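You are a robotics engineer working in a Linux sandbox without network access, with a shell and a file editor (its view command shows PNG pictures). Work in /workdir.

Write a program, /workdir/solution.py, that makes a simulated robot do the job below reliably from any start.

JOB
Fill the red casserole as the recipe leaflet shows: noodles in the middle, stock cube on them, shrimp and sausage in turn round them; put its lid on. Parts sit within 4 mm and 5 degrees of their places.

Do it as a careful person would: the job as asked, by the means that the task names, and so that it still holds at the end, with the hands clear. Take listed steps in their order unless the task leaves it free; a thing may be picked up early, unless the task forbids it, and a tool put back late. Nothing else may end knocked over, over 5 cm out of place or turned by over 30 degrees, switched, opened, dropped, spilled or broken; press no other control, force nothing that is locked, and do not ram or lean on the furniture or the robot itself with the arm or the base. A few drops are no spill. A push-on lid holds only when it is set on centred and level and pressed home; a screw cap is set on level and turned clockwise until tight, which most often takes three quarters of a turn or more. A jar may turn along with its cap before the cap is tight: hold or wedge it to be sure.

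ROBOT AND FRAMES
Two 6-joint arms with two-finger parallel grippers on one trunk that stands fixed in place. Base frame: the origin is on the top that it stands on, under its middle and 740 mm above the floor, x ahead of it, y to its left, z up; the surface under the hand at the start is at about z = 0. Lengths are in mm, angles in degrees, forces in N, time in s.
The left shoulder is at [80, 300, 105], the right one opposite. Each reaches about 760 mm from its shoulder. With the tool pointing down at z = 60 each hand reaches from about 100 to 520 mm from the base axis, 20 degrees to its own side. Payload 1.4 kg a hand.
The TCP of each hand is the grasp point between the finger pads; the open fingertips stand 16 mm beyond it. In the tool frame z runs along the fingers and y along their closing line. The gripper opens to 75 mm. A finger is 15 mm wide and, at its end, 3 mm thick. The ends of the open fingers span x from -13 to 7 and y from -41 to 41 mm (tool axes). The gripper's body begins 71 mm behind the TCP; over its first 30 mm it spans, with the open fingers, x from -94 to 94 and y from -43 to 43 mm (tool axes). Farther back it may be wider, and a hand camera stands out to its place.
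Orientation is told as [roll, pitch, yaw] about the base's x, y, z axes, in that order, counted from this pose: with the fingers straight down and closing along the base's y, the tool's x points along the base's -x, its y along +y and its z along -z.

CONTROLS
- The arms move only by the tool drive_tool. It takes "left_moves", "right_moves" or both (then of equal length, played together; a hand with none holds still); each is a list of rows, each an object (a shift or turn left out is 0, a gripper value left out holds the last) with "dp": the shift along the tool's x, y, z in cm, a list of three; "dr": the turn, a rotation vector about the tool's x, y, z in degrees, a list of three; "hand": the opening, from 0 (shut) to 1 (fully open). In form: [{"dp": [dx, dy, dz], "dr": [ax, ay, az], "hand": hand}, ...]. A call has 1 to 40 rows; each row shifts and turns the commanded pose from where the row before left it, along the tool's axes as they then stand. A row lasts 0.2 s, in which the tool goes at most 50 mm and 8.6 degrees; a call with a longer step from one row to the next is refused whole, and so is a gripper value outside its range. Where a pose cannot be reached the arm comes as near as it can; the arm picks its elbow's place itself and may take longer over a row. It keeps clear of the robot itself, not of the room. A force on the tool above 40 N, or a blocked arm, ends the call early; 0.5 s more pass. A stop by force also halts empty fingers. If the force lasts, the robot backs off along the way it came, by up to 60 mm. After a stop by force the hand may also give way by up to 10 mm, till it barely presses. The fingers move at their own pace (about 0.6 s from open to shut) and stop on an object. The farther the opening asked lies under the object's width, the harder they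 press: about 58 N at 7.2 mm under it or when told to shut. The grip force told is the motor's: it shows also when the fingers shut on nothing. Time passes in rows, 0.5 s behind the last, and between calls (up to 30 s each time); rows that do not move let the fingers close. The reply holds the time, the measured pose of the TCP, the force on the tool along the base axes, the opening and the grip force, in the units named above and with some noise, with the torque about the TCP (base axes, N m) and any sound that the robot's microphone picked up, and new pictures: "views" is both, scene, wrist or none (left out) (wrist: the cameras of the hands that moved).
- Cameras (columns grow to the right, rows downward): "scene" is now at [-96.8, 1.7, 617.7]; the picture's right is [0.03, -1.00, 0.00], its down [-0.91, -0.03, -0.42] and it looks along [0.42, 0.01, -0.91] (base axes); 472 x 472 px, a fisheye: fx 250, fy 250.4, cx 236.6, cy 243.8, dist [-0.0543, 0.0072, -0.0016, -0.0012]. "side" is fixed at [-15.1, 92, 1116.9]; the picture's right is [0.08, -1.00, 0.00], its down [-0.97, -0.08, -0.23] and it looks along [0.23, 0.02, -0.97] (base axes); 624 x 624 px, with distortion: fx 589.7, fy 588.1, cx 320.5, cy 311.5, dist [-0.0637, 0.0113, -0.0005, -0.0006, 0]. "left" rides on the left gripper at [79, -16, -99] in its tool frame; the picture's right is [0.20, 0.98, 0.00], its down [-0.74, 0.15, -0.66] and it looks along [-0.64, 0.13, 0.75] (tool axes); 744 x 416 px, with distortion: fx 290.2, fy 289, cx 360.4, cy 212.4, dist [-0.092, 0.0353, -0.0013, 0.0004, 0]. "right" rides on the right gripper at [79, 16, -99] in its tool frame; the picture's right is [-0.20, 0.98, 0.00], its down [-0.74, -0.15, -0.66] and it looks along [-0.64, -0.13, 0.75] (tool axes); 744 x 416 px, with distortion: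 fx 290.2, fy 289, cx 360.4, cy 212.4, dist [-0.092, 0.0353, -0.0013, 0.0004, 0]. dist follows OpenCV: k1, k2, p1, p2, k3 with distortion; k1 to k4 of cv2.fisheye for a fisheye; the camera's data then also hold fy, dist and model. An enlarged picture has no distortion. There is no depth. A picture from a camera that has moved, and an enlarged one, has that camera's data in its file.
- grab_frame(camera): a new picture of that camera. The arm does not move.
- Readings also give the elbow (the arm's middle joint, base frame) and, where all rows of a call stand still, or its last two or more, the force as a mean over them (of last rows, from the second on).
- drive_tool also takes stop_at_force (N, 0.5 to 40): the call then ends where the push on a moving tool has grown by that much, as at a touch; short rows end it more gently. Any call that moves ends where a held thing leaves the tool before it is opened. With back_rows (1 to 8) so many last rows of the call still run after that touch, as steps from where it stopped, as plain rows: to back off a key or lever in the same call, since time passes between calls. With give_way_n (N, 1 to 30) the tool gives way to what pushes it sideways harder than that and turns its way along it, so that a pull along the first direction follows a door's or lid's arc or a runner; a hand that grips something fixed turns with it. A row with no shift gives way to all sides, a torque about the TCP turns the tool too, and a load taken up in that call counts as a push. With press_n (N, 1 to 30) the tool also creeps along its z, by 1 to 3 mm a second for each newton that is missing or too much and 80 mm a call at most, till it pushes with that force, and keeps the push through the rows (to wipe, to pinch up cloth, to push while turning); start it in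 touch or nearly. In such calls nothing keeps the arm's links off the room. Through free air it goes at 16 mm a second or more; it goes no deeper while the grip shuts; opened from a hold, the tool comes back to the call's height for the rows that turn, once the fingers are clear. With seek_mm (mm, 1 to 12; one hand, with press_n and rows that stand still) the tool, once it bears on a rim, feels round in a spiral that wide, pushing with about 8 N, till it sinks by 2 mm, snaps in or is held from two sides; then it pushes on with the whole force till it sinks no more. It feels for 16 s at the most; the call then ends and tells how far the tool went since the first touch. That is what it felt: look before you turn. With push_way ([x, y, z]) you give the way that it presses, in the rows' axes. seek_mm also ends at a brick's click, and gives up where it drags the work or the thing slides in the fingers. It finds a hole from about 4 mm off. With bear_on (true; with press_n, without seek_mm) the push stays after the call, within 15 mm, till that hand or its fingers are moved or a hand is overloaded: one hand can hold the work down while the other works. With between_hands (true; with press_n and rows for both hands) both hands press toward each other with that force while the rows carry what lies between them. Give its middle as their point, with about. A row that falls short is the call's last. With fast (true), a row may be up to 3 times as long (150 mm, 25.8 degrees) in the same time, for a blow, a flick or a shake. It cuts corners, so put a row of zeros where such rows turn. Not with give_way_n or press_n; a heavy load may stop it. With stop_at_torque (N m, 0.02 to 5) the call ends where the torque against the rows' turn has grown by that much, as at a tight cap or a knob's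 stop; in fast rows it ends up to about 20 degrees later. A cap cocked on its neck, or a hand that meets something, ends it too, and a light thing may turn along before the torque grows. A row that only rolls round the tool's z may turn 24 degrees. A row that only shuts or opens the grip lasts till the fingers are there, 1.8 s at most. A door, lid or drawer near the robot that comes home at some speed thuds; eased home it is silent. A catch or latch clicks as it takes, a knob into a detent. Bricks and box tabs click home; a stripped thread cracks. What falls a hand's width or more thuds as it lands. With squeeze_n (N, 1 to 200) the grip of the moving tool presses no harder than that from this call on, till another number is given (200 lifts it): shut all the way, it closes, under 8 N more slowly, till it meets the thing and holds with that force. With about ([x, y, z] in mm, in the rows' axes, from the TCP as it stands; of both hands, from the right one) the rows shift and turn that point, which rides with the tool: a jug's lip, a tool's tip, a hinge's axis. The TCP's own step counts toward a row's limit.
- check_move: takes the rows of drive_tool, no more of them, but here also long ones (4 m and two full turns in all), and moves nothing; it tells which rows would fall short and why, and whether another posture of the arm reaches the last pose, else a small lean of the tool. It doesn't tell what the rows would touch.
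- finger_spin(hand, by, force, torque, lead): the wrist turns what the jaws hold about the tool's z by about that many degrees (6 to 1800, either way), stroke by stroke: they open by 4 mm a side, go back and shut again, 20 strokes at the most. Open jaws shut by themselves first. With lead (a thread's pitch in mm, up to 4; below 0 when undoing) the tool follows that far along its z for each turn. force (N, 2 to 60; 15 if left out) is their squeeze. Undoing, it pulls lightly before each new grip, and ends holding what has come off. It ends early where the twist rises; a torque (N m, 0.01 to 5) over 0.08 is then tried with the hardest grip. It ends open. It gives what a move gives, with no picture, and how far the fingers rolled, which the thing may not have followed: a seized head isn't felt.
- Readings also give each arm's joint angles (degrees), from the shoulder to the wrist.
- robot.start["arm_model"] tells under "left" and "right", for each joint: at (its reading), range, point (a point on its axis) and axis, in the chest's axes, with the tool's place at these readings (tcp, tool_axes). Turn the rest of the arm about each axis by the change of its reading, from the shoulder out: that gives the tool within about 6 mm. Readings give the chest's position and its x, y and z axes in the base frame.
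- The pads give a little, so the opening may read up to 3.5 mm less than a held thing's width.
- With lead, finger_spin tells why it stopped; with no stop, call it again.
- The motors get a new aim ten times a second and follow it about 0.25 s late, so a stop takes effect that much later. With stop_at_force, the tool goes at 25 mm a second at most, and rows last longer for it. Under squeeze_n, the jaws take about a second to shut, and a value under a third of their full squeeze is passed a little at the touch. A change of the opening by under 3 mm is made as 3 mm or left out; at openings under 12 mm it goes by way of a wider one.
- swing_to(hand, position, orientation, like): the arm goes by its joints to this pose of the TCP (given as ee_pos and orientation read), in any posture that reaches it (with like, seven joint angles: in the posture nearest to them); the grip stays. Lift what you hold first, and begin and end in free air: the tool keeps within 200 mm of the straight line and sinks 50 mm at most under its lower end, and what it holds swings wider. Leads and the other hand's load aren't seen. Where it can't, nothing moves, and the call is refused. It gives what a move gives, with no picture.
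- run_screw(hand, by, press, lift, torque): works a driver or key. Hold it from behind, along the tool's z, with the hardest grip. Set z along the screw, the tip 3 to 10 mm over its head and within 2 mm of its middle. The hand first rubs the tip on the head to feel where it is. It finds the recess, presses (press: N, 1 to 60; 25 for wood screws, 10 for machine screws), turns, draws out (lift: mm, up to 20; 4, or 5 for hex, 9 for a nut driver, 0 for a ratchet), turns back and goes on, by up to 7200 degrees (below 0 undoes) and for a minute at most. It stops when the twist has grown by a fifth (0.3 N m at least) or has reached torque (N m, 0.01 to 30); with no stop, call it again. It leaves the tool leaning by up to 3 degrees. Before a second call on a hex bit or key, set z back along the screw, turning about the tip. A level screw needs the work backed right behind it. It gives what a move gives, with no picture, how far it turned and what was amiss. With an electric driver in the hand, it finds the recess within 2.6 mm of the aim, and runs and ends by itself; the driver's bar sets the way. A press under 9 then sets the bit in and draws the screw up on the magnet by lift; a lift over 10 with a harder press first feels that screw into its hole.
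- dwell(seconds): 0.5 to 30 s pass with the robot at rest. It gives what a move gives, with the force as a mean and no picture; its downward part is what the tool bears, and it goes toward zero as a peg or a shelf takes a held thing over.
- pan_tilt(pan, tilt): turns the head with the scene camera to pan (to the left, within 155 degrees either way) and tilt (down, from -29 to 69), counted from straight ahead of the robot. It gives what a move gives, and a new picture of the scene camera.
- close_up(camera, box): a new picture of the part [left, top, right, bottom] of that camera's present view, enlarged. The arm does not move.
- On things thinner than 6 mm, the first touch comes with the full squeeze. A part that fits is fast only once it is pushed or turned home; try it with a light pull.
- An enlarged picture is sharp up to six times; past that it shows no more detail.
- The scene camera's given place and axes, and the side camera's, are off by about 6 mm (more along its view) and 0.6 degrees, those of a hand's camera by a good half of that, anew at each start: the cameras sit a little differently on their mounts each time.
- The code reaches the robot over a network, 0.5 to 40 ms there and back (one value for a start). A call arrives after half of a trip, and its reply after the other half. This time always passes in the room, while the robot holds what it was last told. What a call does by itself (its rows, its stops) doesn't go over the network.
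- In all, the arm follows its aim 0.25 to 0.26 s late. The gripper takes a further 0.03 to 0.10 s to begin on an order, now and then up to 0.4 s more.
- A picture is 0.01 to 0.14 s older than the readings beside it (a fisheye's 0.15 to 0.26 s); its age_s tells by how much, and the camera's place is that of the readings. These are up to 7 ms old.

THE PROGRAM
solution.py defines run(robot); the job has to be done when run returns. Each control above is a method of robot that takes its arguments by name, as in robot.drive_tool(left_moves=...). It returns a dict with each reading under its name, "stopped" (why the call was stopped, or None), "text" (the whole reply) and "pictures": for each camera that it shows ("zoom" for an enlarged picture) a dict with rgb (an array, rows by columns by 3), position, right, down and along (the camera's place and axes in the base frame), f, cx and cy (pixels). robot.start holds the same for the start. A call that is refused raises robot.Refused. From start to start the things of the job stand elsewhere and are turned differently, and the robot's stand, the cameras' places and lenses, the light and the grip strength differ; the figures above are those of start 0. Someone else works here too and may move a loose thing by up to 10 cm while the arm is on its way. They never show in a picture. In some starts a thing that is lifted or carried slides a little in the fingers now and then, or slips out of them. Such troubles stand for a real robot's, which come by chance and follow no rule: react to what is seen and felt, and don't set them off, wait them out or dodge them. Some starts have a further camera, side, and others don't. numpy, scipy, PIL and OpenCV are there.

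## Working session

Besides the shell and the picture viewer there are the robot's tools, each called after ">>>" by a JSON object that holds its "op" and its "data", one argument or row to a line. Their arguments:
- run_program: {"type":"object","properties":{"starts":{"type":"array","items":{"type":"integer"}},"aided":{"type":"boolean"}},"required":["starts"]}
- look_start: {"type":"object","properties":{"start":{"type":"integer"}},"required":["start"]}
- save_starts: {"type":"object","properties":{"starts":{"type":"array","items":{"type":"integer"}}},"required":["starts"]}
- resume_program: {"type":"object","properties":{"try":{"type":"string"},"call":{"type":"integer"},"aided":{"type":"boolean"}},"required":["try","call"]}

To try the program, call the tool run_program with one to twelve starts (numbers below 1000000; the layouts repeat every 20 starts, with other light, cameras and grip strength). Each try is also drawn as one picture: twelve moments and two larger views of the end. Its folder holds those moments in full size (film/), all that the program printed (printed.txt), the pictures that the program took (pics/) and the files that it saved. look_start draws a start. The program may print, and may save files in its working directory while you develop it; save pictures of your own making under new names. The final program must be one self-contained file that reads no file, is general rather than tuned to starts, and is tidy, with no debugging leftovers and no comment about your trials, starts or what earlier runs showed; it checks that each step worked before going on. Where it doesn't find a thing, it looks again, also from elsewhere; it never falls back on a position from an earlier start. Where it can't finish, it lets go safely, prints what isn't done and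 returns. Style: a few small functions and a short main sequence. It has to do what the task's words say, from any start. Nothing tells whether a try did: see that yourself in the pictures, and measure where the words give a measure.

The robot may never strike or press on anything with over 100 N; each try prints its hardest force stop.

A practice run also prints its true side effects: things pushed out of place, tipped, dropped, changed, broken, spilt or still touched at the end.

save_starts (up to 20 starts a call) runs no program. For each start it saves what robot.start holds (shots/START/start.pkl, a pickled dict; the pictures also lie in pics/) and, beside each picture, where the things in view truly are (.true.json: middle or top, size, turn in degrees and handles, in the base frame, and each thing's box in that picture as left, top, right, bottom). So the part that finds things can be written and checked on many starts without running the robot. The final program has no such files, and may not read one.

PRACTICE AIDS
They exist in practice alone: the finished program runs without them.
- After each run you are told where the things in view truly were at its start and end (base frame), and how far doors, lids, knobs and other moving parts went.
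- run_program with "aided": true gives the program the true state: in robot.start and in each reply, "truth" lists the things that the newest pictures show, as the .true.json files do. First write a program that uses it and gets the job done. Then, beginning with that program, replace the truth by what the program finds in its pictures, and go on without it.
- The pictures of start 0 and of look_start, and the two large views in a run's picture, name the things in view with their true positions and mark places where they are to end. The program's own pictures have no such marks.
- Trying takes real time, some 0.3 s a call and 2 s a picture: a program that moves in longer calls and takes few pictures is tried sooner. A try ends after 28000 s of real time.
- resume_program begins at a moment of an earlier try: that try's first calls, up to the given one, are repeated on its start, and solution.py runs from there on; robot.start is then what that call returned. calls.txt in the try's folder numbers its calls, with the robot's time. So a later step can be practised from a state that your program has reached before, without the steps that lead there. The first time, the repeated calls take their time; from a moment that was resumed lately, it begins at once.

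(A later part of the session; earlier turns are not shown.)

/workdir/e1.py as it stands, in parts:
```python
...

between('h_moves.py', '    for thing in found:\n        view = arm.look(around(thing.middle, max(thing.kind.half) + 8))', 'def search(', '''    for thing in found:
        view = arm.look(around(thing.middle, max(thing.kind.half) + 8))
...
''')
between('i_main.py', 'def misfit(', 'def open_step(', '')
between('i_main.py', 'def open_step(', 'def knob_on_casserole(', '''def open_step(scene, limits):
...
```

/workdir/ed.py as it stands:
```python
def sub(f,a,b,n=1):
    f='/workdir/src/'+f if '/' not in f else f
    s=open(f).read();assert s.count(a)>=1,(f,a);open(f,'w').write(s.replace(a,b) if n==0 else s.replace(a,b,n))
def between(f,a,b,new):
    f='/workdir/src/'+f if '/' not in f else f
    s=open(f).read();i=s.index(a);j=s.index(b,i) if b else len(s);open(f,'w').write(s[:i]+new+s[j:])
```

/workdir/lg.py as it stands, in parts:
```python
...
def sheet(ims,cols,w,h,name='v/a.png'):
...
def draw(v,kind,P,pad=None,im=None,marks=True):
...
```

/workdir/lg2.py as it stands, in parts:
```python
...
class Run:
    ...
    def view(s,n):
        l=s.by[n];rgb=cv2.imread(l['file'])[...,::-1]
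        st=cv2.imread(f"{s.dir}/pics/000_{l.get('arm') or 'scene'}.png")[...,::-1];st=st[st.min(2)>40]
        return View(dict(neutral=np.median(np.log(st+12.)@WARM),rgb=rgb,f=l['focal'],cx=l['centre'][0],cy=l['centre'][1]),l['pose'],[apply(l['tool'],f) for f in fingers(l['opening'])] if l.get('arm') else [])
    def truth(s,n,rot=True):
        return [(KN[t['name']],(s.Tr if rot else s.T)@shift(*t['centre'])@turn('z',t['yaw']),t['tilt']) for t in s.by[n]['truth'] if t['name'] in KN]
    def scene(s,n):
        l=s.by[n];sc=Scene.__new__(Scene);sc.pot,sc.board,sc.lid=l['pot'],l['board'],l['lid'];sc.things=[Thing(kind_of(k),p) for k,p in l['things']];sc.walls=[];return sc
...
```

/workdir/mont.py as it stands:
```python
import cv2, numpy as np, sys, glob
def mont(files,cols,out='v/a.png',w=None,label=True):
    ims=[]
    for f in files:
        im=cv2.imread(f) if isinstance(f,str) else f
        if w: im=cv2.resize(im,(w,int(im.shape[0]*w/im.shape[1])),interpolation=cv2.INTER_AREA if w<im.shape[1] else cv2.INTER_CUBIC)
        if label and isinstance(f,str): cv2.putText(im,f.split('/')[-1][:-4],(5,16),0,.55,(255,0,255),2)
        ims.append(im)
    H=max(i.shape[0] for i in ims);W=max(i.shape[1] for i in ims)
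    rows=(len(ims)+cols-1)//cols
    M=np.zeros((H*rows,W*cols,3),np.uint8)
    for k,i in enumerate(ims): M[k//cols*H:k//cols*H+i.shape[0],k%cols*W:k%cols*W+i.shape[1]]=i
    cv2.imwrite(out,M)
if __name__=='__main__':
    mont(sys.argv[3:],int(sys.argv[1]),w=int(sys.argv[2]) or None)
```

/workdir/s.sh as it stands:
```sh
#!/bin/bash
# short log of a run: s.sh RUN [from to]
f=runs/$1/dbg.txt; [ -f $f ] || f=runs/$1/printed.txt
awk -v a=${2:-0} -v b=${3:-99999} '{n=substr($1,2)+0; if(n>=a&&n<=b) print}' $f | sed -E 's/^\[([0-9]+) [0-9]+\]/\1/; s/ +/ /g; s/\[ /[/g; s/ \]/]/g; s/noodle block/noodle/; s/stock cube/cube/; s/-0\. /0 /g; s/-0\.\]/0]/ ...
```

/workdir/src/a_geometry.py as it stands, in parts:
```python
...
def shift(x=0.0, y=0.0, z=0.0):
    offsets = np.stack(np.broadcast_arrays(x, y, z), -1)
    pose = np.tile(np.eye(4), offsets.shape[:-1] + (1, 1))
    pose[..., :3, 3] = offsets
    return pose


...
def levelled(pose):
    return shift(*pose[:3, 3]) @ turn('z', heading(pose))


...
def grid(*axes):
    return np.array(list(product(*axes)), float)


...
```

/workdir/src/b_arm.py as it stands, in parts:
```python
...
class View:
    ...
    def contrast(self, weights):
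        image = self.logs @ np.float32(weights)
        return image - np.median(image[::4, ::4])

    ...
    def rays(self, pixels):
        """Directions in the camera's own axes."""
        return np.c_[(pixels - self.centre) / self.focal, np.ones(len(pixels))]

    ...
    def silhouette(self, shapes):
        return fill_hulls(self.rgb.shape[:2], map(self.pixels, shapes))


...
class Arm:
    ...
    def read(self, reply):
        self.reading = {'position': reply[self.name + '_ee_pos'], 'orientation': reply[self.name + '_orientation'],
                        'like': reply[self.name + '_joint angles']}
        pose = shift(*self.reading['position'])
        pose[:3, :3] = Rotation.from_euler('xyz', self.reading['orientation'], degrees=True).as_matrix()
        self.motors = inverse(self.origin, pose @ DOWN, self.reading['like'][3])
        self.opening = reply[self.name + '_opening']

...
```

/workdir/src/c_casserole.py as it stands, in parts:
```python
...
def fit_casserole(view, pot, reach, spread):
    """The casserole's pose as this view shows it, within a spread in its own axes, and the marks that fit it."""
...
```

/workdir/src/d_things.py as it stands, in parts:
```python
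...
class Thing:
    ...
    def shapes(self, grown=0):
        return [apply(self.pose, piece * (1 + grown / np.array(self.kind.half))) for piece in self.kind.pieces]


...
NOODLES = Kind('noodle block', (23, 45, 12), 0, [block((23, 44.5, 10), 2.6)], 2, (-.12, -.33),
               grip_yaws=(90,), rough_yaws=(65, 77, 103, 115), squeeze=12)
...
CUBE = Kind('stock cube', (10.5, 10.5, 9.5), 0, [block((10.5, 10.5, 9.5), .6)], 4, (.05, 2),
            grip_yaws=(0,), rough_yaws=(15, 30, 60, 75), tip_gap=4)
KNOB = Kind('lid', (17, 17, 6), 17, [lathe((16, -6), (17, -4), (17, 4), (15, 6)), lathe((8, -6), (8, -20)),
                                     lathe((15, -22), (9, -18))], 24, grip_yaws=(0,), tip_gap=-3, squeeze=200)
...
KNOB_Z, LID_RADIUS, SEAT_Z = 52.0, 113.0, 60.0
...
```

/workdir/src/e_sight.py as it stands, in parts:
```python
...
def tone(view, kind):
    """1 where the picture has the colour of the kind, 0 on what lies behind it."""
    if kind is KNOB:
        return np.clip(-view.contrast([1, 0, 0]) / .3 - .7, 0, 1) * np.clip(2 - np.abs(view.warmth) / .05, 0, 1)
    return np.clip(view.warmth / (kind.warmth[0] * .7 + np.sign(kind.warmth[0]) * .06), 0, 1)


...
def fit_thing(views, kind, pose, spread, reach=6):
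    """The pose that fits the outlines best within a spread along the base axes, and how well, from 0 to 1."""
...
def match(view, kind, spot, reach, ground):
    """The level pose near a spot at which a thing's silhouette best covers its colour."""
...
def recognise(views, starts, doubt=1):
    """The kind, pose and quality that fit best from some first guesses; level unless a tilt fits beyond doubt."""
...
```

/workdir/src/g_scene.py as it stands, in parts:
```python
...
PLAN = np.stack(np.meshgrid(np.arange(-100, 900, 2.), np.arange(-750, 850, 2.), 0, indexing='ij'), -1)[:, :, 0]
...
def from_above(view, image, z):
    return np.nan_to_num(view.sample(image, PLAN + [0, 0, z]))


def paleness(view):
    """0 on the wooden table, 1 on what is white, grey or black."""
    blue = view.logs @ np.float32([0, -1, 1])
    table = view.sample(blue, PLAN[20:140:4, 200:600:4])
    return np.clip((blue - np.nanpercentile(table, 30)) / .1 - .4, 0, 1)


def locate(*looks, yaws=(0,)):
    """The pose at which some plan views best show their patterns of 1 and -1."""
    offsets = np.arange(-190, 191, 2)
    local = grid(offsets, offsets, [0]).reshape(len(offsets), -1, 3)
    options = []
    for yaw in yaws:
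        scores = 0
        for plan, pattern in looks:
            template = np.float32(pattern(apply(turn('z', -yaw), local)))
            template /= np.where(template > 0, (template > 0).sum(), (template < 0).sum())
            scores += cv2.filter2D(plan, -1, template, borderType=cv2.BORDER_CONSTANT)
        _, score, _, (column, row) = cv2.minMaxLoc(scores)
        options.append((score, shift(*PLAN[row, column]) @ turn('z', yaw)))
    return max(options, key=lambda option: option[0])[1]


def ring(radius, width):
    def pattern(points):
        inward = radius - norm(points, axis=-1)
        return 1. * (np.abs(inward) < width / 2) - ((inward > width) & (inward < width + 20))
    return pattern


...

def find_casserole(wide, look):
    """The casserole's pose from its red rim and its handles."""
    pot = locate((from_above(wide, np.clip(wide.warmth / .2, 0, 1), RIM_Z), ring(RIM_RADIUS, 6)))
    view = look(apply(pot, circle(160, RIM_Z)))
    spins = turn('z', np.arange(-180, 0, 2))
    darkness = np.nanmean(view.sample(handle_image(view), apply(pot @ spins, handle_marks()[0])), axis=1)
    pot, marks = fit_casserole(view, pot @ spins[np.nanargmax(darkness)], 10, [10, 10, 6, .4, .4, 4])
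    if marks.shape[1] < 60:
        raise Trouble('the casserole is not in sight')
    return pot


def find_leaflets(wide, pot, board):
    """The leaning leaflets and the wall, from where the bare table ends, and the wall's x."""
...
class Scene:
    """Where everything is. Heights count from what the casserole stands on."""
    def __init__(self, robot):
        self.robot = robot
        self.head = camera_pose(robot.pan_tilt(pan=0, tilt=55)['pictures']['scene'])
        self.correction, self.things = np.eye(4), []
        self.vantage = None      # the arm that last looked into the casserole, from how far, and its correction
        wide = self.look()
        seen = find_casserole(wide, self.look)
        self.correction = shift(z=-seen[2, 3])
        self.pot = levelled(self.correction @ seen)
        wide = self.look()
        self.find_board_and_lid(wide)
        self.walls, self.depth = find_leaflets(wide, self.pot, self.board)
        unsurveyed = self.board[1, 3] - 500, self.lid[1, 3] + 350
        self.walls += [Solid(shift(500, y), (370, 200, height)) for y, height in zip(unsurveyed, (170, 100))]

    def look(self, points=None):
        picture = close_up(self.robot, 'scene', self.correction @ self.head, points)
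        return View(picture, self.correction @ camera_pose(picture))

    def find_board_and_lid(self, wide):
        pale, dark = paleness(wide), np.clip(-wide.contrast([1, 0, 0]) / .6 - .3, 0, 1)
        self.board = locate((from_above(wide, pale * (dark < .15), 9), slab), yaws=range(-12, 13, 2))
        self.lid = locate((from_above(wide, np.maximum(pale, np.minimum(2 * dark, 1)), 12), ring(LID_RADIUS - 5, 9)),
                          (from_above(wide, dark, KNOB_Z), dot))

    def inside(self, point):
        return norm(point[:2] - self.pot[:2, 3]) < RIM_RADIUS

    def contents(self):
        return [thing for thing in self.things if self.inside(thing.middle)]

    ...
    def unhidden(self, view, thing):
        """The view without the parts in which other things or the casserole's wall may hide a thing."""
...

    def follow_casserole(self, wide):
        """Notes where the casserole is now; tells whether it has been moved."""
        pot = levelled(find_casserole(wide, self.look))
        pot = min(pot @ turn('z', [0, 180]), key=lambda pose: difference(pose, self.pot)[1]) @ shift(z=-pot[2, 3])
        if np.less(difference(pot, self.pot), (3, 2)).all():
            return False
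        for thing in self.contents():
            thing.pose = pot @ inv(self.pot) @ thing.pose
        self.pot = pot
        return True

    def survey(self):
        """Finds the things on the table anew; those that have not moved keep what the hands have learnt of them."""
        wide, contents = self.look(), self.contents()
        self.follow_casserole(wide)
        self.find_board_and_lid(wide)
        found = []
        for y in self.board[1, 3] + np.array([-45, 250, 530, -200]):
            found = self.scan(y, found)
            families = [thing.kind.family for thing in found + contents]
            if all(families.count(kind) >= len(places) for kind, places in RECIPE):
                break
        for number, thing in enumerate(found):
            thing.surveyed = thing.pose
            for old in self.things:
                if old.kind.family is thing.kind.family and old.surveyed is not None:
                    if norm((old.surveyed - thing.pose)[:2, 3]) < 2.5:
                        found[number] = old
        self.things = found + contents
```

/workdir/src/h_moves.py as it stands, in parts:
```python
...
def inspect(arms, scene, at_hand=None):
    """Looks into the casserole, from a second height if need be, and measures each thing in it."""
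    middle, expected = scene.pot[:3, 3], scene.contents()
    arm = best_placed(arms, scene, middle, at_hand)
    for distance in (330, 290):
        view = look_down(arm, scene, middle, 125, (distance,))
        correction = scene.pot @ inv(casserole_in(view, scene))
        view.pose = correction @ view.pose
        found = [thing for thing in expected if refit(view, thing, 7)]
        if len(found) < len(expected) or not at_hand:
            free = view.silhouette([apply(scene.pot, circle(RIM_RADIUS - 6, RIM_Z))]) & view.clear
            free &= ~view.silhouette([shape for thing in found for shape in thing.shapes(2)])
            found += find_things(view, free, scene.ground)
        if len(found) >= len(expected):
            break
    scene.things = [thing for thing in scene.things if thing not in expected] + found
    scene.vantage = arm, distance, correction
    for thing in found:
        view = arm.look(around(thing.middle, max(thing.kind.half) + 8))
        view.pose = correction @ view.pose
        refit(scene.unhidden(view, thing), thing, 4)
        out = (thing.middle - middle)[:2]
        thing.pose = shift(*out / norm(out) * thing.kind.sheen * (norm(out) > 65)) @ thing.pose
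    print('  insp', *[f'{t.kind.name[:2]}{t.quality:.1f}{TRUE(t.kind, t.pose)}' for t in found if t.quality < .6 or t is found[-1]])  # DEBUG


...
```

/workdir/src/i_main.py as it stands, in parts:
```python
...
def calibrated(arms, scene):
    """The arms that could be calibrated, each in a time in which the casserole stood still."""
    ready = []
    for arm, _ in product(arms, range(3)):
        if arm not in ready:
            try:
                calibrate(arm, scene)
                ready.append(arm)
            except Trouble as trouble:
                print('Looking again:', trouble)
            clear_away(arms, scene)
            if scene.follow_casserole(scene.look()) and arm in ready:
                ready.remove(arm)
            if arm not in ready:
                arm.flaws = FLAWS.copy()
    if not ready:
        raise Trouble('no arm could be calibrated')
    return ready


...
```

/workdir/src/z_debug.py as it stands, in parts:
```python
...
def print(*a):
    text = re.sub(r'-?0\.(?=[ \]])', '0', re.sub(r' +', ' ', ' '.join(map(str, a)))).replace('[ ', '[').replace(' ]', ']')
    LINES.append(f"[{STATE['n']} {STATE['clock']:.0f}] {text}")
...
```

View /workdir/v/a.png

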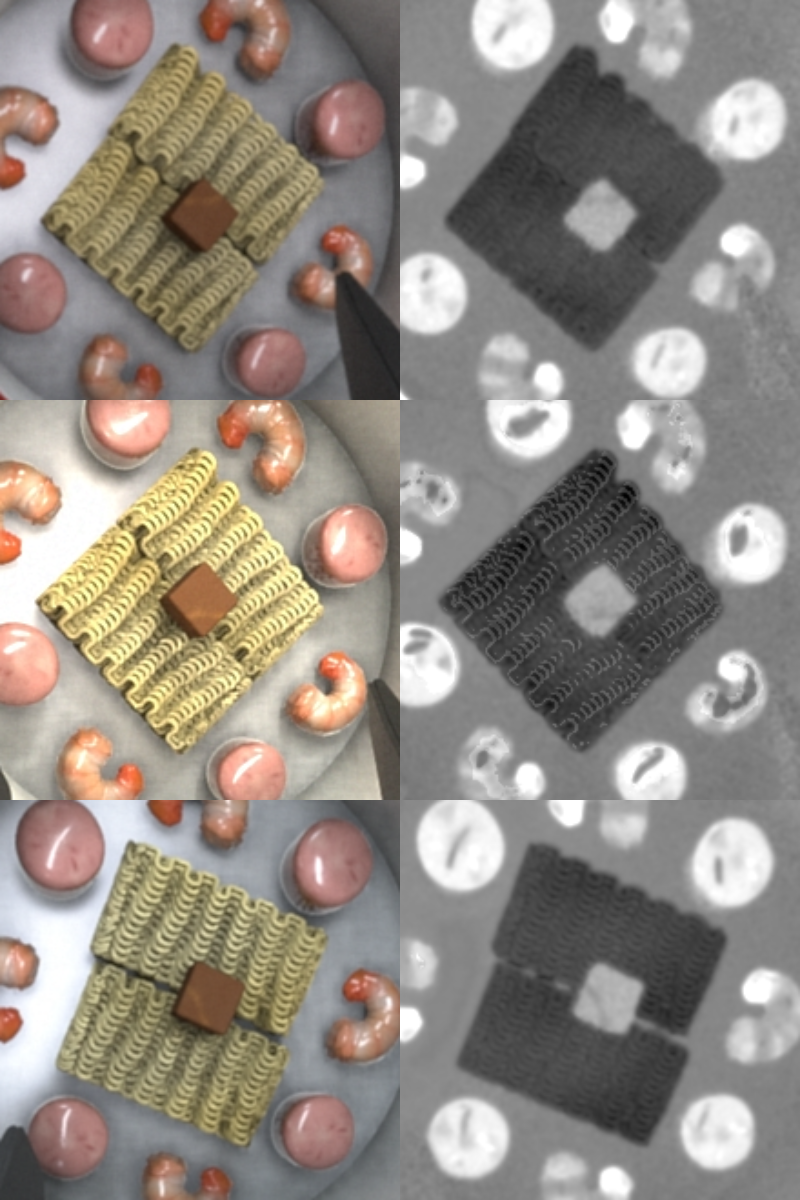

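```bash
cd /workdir && cat > t61.py <<'EOF'
from lg2 import *
for name,n in (('028_start42',767),('028_start42',769),('028_start53',1367),('028_start53',1369),('028_start46',821)):
    R=Run(name);v=R.view(n);sc=R.scene(n)
    pot,_=fit_casserole(v,sc.pot,12,[5,5,2,.3,.3,1.5]);v.pose=sc.pot@inv(pot)@v.pose
    t=[t for t in sc.things if t.kind is CUBE and sc.inside(t.middle)][0]
    T=[p for k,p,_ in R.truth(n) if k is CUBE][0]
    for reach in (4,7,10):
        p,q=fit_thing([v],CUBE,t.pose,[4,4,.4,.3,.3,8],reach);print(name,n,reach,(t.pose-T)[:3,3],(p-T)[:3,3],round(q,2))
    p=match(v,CUBE,t.middle,12,sc.ground);print('  match',(p-T)[:3,3],fit_thing([v],CUBE,p,[4,4,.4,.3,.3,8],4)[1])
EOF
python3 t61.py; ./s.sh 028_start53 1330 1367
```

```text
028_start42 767 4 [-1.9  5.  -0.5] [-1.   1.2 -0.6] 0.44
028_start42 767 7 [-1.9  5.  -0.5] [ 1.7  1.3 -0.6] 0.49
028_start42 767 10 [-1.9  5.  -0.5] [ 1.7  1.3 -0.6] 0.49
  match [-0.2 -0.2 -0.5] 0.43823264964889314
028_start42 769 4 [-1.9  5.  -0.5] [ 0.   1.3 -0.6] 0.46
028_start42 769 7 [-1.9  5.  -0.5] [ 1.3  1.4 -0.6] 0.49
028_start42 769 10 [-1.9  5.  -0.5] [ 1.3  1.4 -0.6] 0.49
  match [ 0.5  0.5 -0.5] 0.4615799306442283
028_start53 1367 4 [ 3.   1.  -0.5] [ 2.3  1.7 -0.6] 0.45
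028_start53 1367 7 [ 3.   1.  -0.5] [ 2.1  1.6 -0.6] 0.46
028_start53 1367 10 [ 3.   1.  -0.5] [ 2.1 -0.7 -0.6] 0.48
  match [ 1.6  0.9 -0.5] 0.4559346683369023
028_start53 1369 4 [ 3.   1.  -0.5] [ 1.8  1.9 -0.6] 0.47
028_start53 1369 7 [ 3.   1.  -0.5] [ 1.5  1.8 -0.6] 0.49
028_start53 1369 10 [ 3.   1.  -0.5] [ 1.5  1.7 -0.6] 0.48
  match [ 1.6  0.9 -0.5] 0.47625685468129175
028_start46 821 4 [ 0.1 -1.5 -0.5] [ 0.9 -0.3 -0.6] 0.6
028_start46 821 7 [ 0.1 -1.5 -0.5] [ 2.8 -0.5 -0.6] 0.61
028_start46 821 10 [ 0.1 -1.5 -0.5] [ 2.8 -0.5 -0.6] 0.61
  match [ 2.  -0.6 -0.5] 0.6054118958627495
1336 insp sa0.9<-0.7 0.1 0.0 0 t0>
1341 no0.36 no0.12 sh0.32 sh0.45 sh0.26 sa0.17 sa0.38 sa0.45 sh0.67 sa0.56
1342 move cube [510 -83 11] right 28 -> [240 20 22] 64.0
1344 size cube [1.4 1.8 -1.1] 0.98
1349 meas sto tilt 0.0 q 0.77 <0.2 1.6 1.1 1 t0>
1349 hover [-0.1 1 -0.4 0 0 0.1] cost 10 tool 28.0
1354 grip 20.8 of 21.0 left [-1.3 0.4 0.9 -0.4 -0.2 0] <0.4 1.8 0.9 1 t0> <-0.6 1.8 0.9 2 t1>
1357 held [0.5 0.9 -0.3 0.1 -0.3 -0.4] 0.9 20.5 <-2.9 -2.5 -0.2 1 t3>
1357 ring [-2.4 1 0.9 0.1 0.2 0.1] 62
1364 down [-0.1 0.5 0.8 0.4 0.1 0] error [0 0 0] <-2.0 -1.0 0.5 1 t1> <-3.0 -1.0 0.5 1 t0>
1367 ring [1 0.6 0.8 -0.1 -0.1 0.3] 87
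```

```bash
cd /workdir && cat > t62.py <<'EOF'
from lg2 import *
from mont import mont
R=Run('028_start46');ims=[]
ns=[l['n'] for l in R.log if l['arm'] is None and l['focal']<700]
print(ns[:8],[ (l['n'],l['lid'][:2,3]) for l in R.log if l['lid'] is not None][::60])
v=R.view(ns[-1]);print(v.rgb.shape)
pale, dark = paleness(v), np.clip(-v.contrast([1, 0, 0]) / .6 - .3, 0, 1)
g=lambda im:cv2.cvtColor((im*255).astype(np.uint8),cv2.COLOR_GRAY2BGR)
A=from_above(v,np.maximum(pale, np.minimum(2 * dark, 1)),12)[::-1,::-1];B=from_above(v,dark,KNOB_Z)[::-1,::-1]
mont([v.rgb[...,::-1].astype(np.uint8),g(A),g(B)],2,w=640)
EOF
python3 t62.py
```

```text
[4, 6, 28, 51, 53, 55, 84, 86] [(8, array([258., 614.])), (176, array([258., 614.])), (390, array([258., 614.])), (558, array([258., 614.])), (704, array([258., 614.])), (848, array([258., 614.]))]
(472, 472, 3)
```

View /workdir/v/a.png

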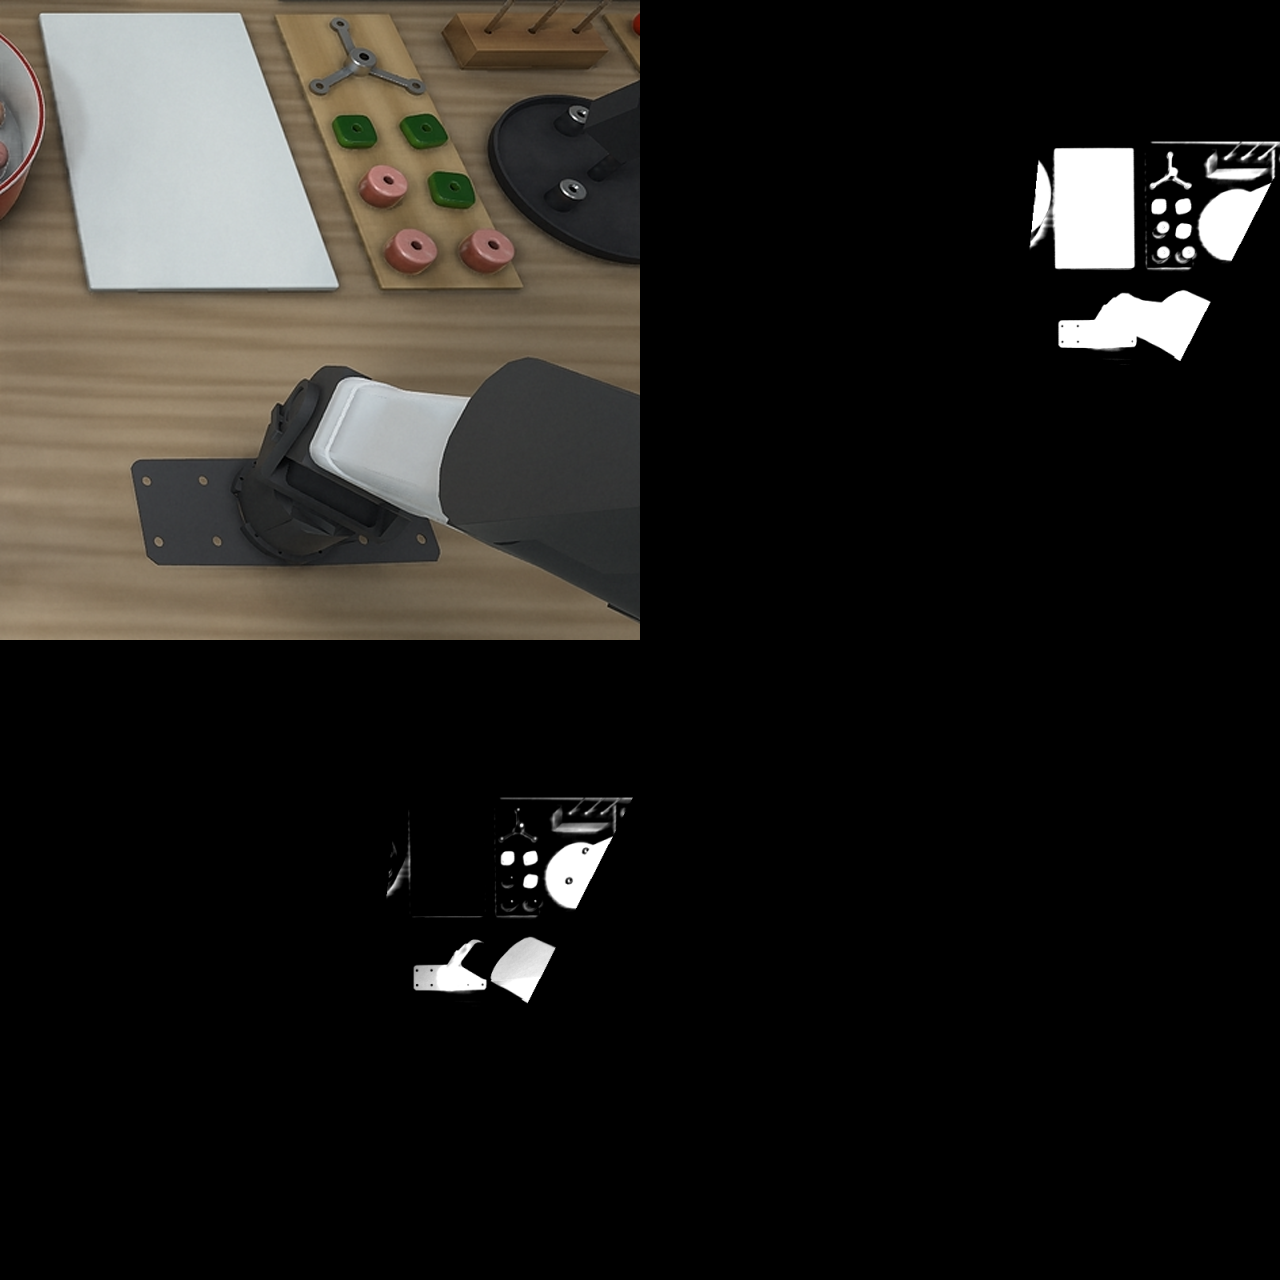

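```bash
cd /workdir && sed -i "s/v=R.view(ns\[-1\])/v=R.view(min(R.log,key=lambda l:(l['arm'] is not None,round(l['focal']),-l['n']))['n'])/; s/w=640/w=520/; s/,2,w/,3,w/" t62.py && python3 t62.py
```

```text
[4, 6, 28, 51, 53, 55, 84, 86] [(8, array([258., 614.])), (176, array([258., 614.])), (390, array([258., 614.])), (558, array([258., 614.])), (704, array([258., 614.])), (848, array([258., 614.]))]
(472, 472, 3)
```

View /workdir/v/a.png

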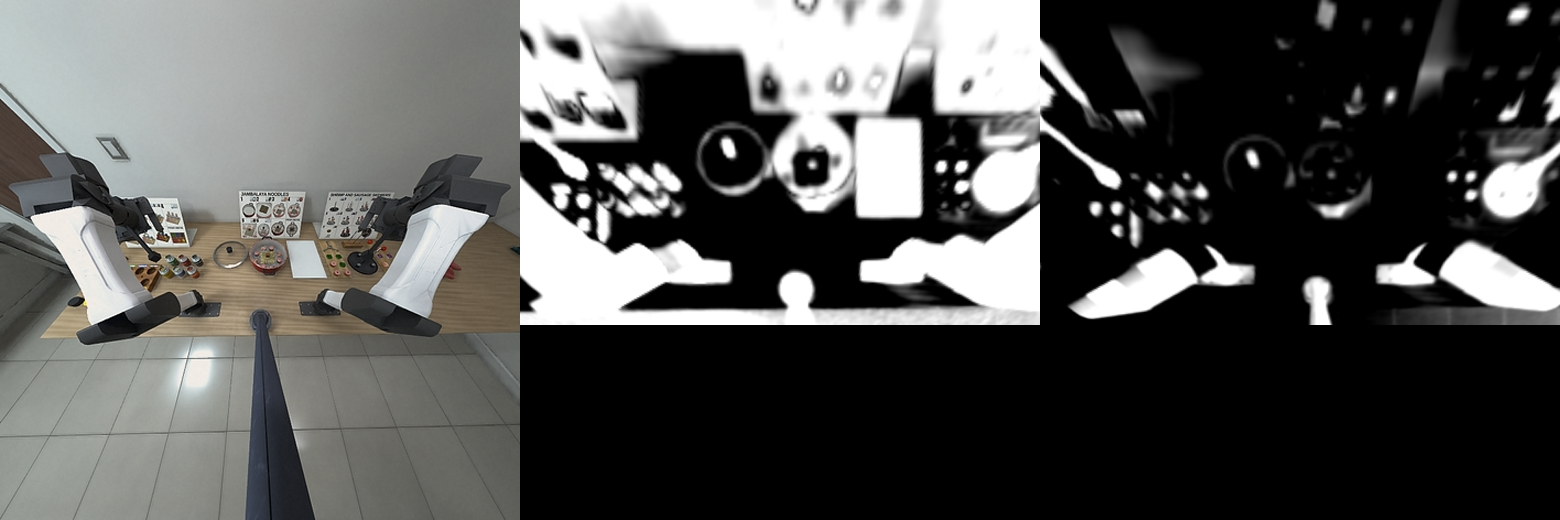

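```bash
cd /workdir && cat t11.py; cat surv.py | head -60; ls shots | tr '\n' ' '
```

```text
# offline planning on the surveyed scenes
from lg import *
from surv import survey
class Fake:
    def __init__(s,S): s.S=S;s.start=dict(pictures=dict(scene=S['full']));s.seq=['all','pot','all','near','far']
    def pan_tilt(s,**k): return dict(pictures=dict(scene=s.S['full']))
    def close_up(s,**k): return dict(pictures=dict(zoom=s.S[s.seq.pop(0)]))
Arm.allowed=lambda *a:True
def mkarm(name):
    a=Arm.__new__(Arm);a.name=name;a.side=1 if a.name=='left' else -1;a.origin=shift(60,300*a.side,105);a.flaws=FLAWS.copy();a.opening=75
    a.mount=pickle.load(open('runs/013_start1/log.pkl','rb'))['log'][0 if name=='left' else -1]['mount'];return a
if __name__=='__main__':
  arms=[mkarm(n) for n in('left','right')]
  for s in map(int,sys.argv[1:]):
    S,T=survey(s);sc=Scene(Fake(S));sc.things=sc.scan(0,[]);out=[];t0=time.time()
    for t in sc.things:   # true postures
        m=min(T,key=lambda x:norm(x['centre'][:2]-t.middle[:2]))
        if t.kind.upright and m['tilt']<50: t.kind=t.kind.upright;t.pose=shift(*t.middle[:2],m['centre'][2])@turn('z',m['yaw'])
    limits={(k,n):.6 for k,p in RECIPE for n in range(len(p))}
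    for i in range(22):
        step=open_step(sc,limits)
        if not step: break
        kind,numbers,spare=step;places=sc.pot@dict(RECIPE)[kind][numbers];real=places
        if kind is NOODLES and len(numbers)==1: places=shift(*(places[:,:3,3]-sc.pot[:3,3]).T*[[.38],[.38],[0]])@places
        try: m=choose_move(arms,arms,sc,spare,np.vstack(places[:,None]@alike(kind)))
        except Trouble as e: out.append(f'FAIL {[x.middle.round() for x in spare]}');break
        ins=sc.inside(m.goal[:3,3]);out.append(f"{kind.name[:2]}{m.arm.name[0].upper()}{m.cost:.0f}"+('' if ins else f'>{slant(m.goal):.0f}'))
        m.thing.pose=m.goal
        if kind is NOODLES and ins and len(numbers)==1: m.thing.pose=real[0]
        if slant(m.goal)>40: m.thing.kind=kind;p=m.goal[:3,3];m.thing.pose=shift(*p[:2],sc.ground(p,kind)+kind.half[2])
    k=Thing(KNOB,sc.lid@shift(z=KNOB_Z))
    try: m=choose_move(arms,arms,sc,[k],sc.pot@shift(z=SEAT_Z+KNOB_Z)@alike(KNOB));out.append(f'lid{m.arm.name[0]}{m.cost:.0f}')
    except Trouble: out.append('LIDFAIL')
    print(s,' '.join(out),'t%.0f'%(time.time()-t0),flush=True)
import pickle,glob,numpy as np
def survey(s):
    D=pickle.load(open(glob.glob(f'runs/00[89]_start{s}/log.pkl')[0],'rb'))
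    out={e.get('tag','full'):list(e['r']['pictures'].values())[0] for e in D['log'] if e['h'] in('zoom','scene')}
    return out,D['start']['truth']
0 1 10 11 12 13 14 15 16 17 18 19 2 3 4 5 6 7 8 9 
```

```bash
cd /workdir && cat > e2.py <<'EOF'
from ed import *
between('g_scene.py', '    def find_board_and_lid(self, wide):', '    def inside(', '''    def find_board_and_lid(self):
        view = self.look(grid((60, 680), self.pot[1, 3] + [-480, 480], (0,)))
        pale, dark = paleness(view), np.clip(-view.contrast([1, 0, 0]) / .6 - .3, 0, 1)
        self.board = locate((from_above(view, pale * (dark < .15), 9), slab), yaws=range(-12, 13, 2))
        self.lid = locate((from_above(view, np.maximum(pale, np.minimum(2 * dark, 1)), 12), ring(LID_RADIUS - 5, 9)),
                          (from_above(view, dark, KNOB_Z), dot))

''')
sub('g_scene.py','''        wide = self.look()
        self.find_board_and_lid(wide)
        self.walls, self.depth = find_leaflets(wide, self.pot, self.board)''','''        self.find_board_and_lid()
        self.walls, self.depth = find_leaflets(self.look(), self.pot, self.board)''')
sub('g_scene.py','''        wide, contents = self.look(), self.contents()
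        self.follow_casserole(wide)
        self.find_board_and_lid(wide)
''','''        contents = self.contents()
        self.follow_casserole()
        self.find_board_and_lid()
''')
sub('g_scene.py','def follow_casserole(self, wide):','def follow_casserole(self):')
sub('g_scene.py','levelled(find_casserole(wide, self.look))','levelled(find_casserole(self.look))')
sub('g_scene.py','''        wide = self.look()
        seen = find_casserole(wide, self.look)''','''        seen = find_casserole(self.look)''')
sub('g_scene.py','''def find_casserole(wide, look):
    """The casserole's pose from its red rim and its handles."""
''','''def find_casserole(look):
    """The casserole's pose from its red rim and its handles."""
    wide = look()
''')
sub('i_main.py','scene.follow_casserole(scene.look())','scene.follow_casserole()')
EOF
python3 e2.py; cat > emu.py <<'EOF'
from lg import *
def emulate(full,box):
    K=np.array([[full['f'],0,full['cx']],[0,full['fy'],full['cy']],[0,0,1.]]);D=np.array(full['dist'],float)
    l,t,r,b=box;P=np.array([[(l+r)/2,(t+b)/2],[l,t],[r,t],[l,b],[r,b]],float)
    u=cv2.fisheye.undistortPoints(P[None],K,D)[0];rays=np.c_[u,np.ones(5)];z=rays[0]/norm(rays[0]);x=np.cross([0,1,0],z);x/=norm(x);R=np.c_[x,np.cross(z,x),z]
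    loc=rays@R;f=236/np.abs(loc[:,:2]/loc[:,2:]).max()
    g=np.dstack([*np.meshgrid(np.arange(472.),np.arange(472.)),np.zeros((472,472))]);g=(g-[236,236,-f])@R.T
    px=cv2.fisheye.distortPoints((g[...,:2]/g[...,2:]).reshape(1,-1,2),K,D).reshape(472,472,2).astype(np.float32)
    A=np.c_[full['right'],full['down'],full['along']]@R
    return dict(rgb=cv2.remap(full['rgb'],px,None,cv2.INTER_CUBIC),f=f,cx=236,cy=236,position=full['position'],right=A[:,0],down=A[:,1],along=A[:,2])
class Emu:
    def __init__(s,S): s.S=S;s.start=dict(pictures=dict(scene=S['full']))
    def pan_tilt(s,**k): return dict(pictures=dict(scene=s.S['full']))
    def close_up(s,camera,box): return dict(pictures=dict(zoom=s.S['all'] if box==[0,0,472,472] else emulate(s.S['full'],box)))
EOF
cat > t63.py <<'EOF'
from emu import *
from surv import survey
for s in range(20,40):
    S,T=survey(s);sc=Scene(Emu(S));T={t['name']:t for t in T}
    view = sc.look(grid((60, 680), sc.pot[1, 3] + [-480, 480], (0,)))
    pale, dark = paleness(view), np.clip(-view.contrast([1, 0, 0]) / .6 - .3, 0, 1)
    Sx=[]
    offsets = np.arange(-190, 191, 2);local = grid(offsets, offsets, [0]).reshape(len(offsets), -1, 3)
    for plan,pattern in ((from_above(view, np.maximum(pale, np.minimum(2 * dark, 1)), 12), ring(LID_RADIUS - 5, 9)),(from_above(view, dark, KNOB_Z), dot)):
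        t=np.float32(pattern(local));t/=np.where(t>0,(t>0).sum(),(t<0).sum());Sx.append(cv2.filter2D(plan,-1,t,borderType=cv2.BORDER_CONSTANT))
    off=(sc.pot[:2,3]-T['red casserole']['centre'][:2]);d=norm(PLAN[...,:2]-T['casserole lid']['centre'][:2]-off,axis=-1)
    f=lambda A:'%.2f/%.2f'%(A[d<15].max(),A[d>40].max())
    print(s,round(view.focal),sc.lid[:2,3]-T['casserole lid']['centre'][:2]-off,sc.board[:2,3]-T['white prep board']['centre'][:2]-off if 'white prep board' in T else '', 'sum',f(Sx[0]+Sx[1]),'min',f(np.minimum(*Sx)),'prod',f(Sx[0].clip(0)*Sx[1].clip(0)))
EOF
python3 t63.py
```

```text
Traceback (most recent call last):
  File "/workdir/t63.py", line 4, in <module>
    S,T=survey(s);sc=Scene(Emu(S));T={t['name']:t for t in T}
                     ~~~~~^^^^^^^^
  File "src/g_scene.py", line 96, in __init__
    seen = find_casserole(self.look)
  File "src/g_scene.py", line 63, in find_casserole
    raise Trouble('the casserole is not in sight')
lg.Trouble: the casserole is not in sight
```

```bash
cd /workdir && python3 - <<'EOF'
s=open('emu.py').read()
s=s.replace("def __init__(s,S): s.S=S;","def __init__(s,S): s.n=0;s.S=S;").replace("def close_up(s,camera,box): return dict(pictures=dict(zoom=s.S['all'] if box==[0,0,472,472] else","def close_up(s,camera,box): s.n+=1;return dict(pictures=dict(zoom=s.S['all'] if box==[0,0,472,472] else s.S['pot'] if s.n==2 else")
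open('emu.py','w').write(s)
EOF
python3 t63.py
```

```text
20 296 [-2.  1.]  sum 1.56/1.03 min 0.64/0.29 prod 0.59/0.13
21 292 [-0.5 -1.9]  sum 1.45/1.15 min 0.53/0.26 prod 0.49/0.20
22 296 [ 4.8 -0.8]  sum 1.49/1.04 min 0.60/0.24 prod 0.53/0.12
23 295 [-3.2 -0.7]  sum 1.46/1.22 min 0.53/0.30 prod 0.50/0.27
24 297 [-1.5 -0.5]  sum 1.55/1.01 min 0.62/0.34 prod 0.58/0.12
25 303 [-1.  -2.5]  sum 1.47/1.01 min 0.56/0.25 prod 0.51/0.13
26 296 [-1.5 -1.1] [-1.5  2.9] sum 1.57/1.11 min 0.63/0.26 prod 0.59/0.16
27 296 [ 1.  -1.9]  sum 1.53/0.99 min 0.60/0.24 prod 0.56/0.12
28 294 [-5.3 -2.2]  sum 1.40/1.09 min 0.51/0.20 prod 0.46/0.15
29 308 [-1.9 -2.1]  sum 1.46/1.09 min 0.56/0.23 prod 0.50/0.14
30 296 [-1.2 -0.8] [-3.2  3.2] sum 1.59/1.11 min 0.63/0.25 prod 0.60/0.21
31 298 [-4.2 -2.5]  sum 1.46/1.08 min 0.54/0.27 prod 0.50/0.16
32 299 [-3.9 -1.1]  sum 1.55/1.05 min 0.64/0.26 prod 0.58/0.13
33 297 [-1.9 -2.7]  sum 1.45/1.05 min 0.58/0.24 prod 0.50/0.14
34 294 [-2.7  0.8]  sum 1.56/1.09 min 0.62/0.30 prod 0.58/0.18
35 291 [-0.4 -0.4]  sum 1.53/1.07 min 0.61/0.25 prod 0.56/0.14
36 293 [-0.4 -2.2]  sum 1.49/1.01 min 0.60/0.26 prod 0.53/0.14
37 292 [-1.7 -2. ]  sum 1.57/1.07 min 0.64/0.22 prod 0.60/0.15
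38 293 [-0.9 -1.1]  sum 1.58/1.07 min 0.65/0.25 prod 0.60/0.13
39 299 [-2.6 -4.3]  sum 1.49/1.07 min 0.57/0.27 prod 0.52/0.15
```

```bash
cd /workdir && cat > e3.py <<'EOF'
from ed import *
sub('g_scene.py','        scores = 0\n','        scores = 1\n')
sub('g_scene.py','scores += cv2.filter2D(plan, -1, template, borderType=cv2.BORDER_CONSTANT)','scores *= cv2.filter2D(plan, -1, template, borderType=cv2.BORDER_CONSTANT).clip(0)')
sub('e_sight.py','''    return np.clip(view.warmth / (kind.warmth[0] * .7 + np.sign(kind.warmth[0]) * .06), 0, 1)''',
'''    warmth = view.warmth
    if kind.family is CUBE:     # the yellow of the noodles bleeds into its edges
        warmth = warmth + .07 * cv2.dilate(np.uint8(warmth < -.11), np.ones((int(view.focal / 25),) * 2))
    return np.clip(warmth / (kind.warmth[0] * .7 + np.sign(kind.warmth[0]) * .06), 0, 1)''')
sub('h_moves.py','''            free &= ~view.silhouette([shape for thing in found for shape in thing.shapes(2)])
''','''            for thing in found:
                free &= ~view.silhouette(thing.shapes(2)) | ((view.warmth > 0) & (thing.kind is NOODLES))
''')
EOF
python3 e3.py; python3 t61.py; for s in 40 42 43 46 49 53; do grep -H " meas " runs/028_start$s/dbg.txt | awk '{for(i=1;i<=NF;i++) if($i=="q" && $(i+1)<0.56) print}' | sed 's/runs.028_start//; s/.dbg.txt//'; done
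```

```text
028_start42 767 4 [-1.9  5.  -0.5] [ 0.2 -0.2 -0.6] 0.78
028_start42 767 7 [-1.9  5.  -0.5] [ 0.1 -0.2 -0.6] 0.78
028_start42 767 10 [-1.9  5.  -0.5] [ 0.1 -0.2 -0.6] 0.78
  match [ 0.6  0.5 -0.5] 0.7769119667827056
028_start42 769 4 [-1.9  5.  -0.5] [ 0.2 -0.1 -0.6] 0.8
028_start42 769 7 [-1.9  5.  -0.5] [ 0.2 -0.1 -0.6] 0.8
028_start42 769 10 [-1.9  5.  -0.5] [ 0.2 -0.1 -0.6] 0.8
  match [ 0.5  0.5 -0.5] 0.800535632396556
028_start53 1367 4 [ 3.   1.  -0.5] [ 1.1  0.6 -0.6] 0.78
028_start53 1367 7 [ 3.   1.  -0.5] [ 1.1  0.6 -0.6] 0.78
028_start53 1367 10 [ 3.   1.  -0.5] [ 1.1  0.6 -0.6] 0.78
  match [ 1.6  0.9 -0.5] 0.7802097908297055
028_start53 1369 4 [ 3.   1.  -0.5] [ 1.   0.7 -0.6] 0.81
028_start53 1369 7 [ 3.   1.  -0.5] [ 1.   0.7 -0.6] 0.81
028_start53 1369 10 [ 3.   1.  -0.5] [ 1.   0.7 -0.6] 0.81
  match [ 1.6  0.9 -0.5] 0.808789517713551
028_start46 821 4 [ 0.1 -1.5 -0.5] [ 1.8 -0.2 -0.6] 0.88
028_start46 821 7 [ 0.1 -1.5 -0.5] [ 1.8 -0.2 -0.6] 0.88
028_start46 821 10 [ 0.1 -1.5 -0.5] [ 1.8 -0.2 -0.6] 0.88
  match [ 1.6  0.3 -0.5] 0.8809559180194103
40:[501 731]  meas shr tilt 0.0 q 0.51 <0.5 -0.7 -0.9 -1 t0>
40:[548 793]  meas sau tilt 0.0 q 0.0 <-55.8 48.7 -1.2 0 t0>
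40:[643 923]  meas sau tilt 0.0 q 0.32 <-1.0 -0.2 2.6 0 t0>
40:[965 1320]  meas sau tilt 0.0 q 0.55 <-0.7 -0.6 -0.7 0 t180>
42:[145 229]  meas noo tilt 0.0 q 0.46 <-1.4 -0.2 0.6 0 t0>
42:[459 690]  meas sau tilt 0.0 q 0.44 <-0.7 0.8 1.2 0 t0>
43:[498 713]  meas shr tilt 44.0 q 0.48 <-2.9 0.8 3.3 1 t52>
43:[539 789]  meas shr tilt 49.0 q 0.35 <1.8 -0.2 1.0 2 t52>
43:[732 1051]  meas sau tilt 0.0 q 0.46 <3.0 -0.9 0.4 0 t0>
43:[781 1110]  meas sau tilt 33.0 q 0.32 <0.1 -0.9 -2.4 0 t0>
43:[896 1234]  meas sau tilt 17.0 q 0.34 <-0.1 -2.3 -3.9 0 t0>
49:[485 686]  meas sau tilt 0.0 q 0.33 <2.5 -1.4 -1.9 0 t0>
49:[551 783]  meas sau tilt 0.0 q 0.53 <-1.5 2.7 5.2 0 t0>
49:[590 834]  meas sau tilt 0.0 q 0.42 <1.0 -0.9 2.9 0 t0>
49:[631 890]  meas sau tilt 0.0 q 0.17 <-7.0 5.2 3.2 0 t0>
49:[825 1143]  meas sto L tilt 0.0 q 0.4 <0.6 4.3 -2.9 5 t0>
49:[884 1220]  meas sto tilt 0.0 q 0.41 <-3.4 3.0 3.9 -0 t0>
53:[167 249]  meas noo tilt 0.0 q 0.49 <-0.6 -1.0 -0.7 -0 t0>
53:[795 1180]  meas sau tilt 12.0 q 0.42 <1.5 2.3 0.9 0 t0>
```

```bash
cd /workdir && cat > t64.py <<'EOF'
# show top and near views of a measure call with tone
from lg2 import *
ims=[]
for a in sys.argv[1:]:
    name,n=a.split(':');R=Run(name);n=int(n);l=R.by[n];sc=R.scene(n)
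    top=[x['n'] for x in R.log if x['n']<=n and 'size_up' in x['by']][-1]
    t=min(sc.things,key=lambda t:norm(t.middle-l['at'])) if sc.things else None
    if t is None or norm(t.middle-l['at'])>5: t=Thing(KNOB,shift(*l['at']))
    vs=[sc.unhidden(R.view(m),t) for m in (top,n)]
    k,p,q=recognise(vs,[(t.kind,t.pose)],.22)
    for v in vs:
        qq=fit_thing([v],k,p,[.01]*6,2.5)[1]
        ims.append((f'{name[-2:]}:{n} {qq:.2f}',draw(v,k,p,40)));ims.append(('',draw(v,k,p,40,np.dstack([(tone(v,k)*255).astype(np.uint8)]*3))))
sheet(ims,8,200,200)
EOF
python3 t64.py 028_start40:643 028_start40:965 028_start42:459 028_start43:732 028_start43:781 028_start43:896 028_start49:485 028_start49:551 028_start49:590 028_start49:631 028_start49:825 028_start49:884 028_start53:795 028_start42:145
```

```text
(no output)
```

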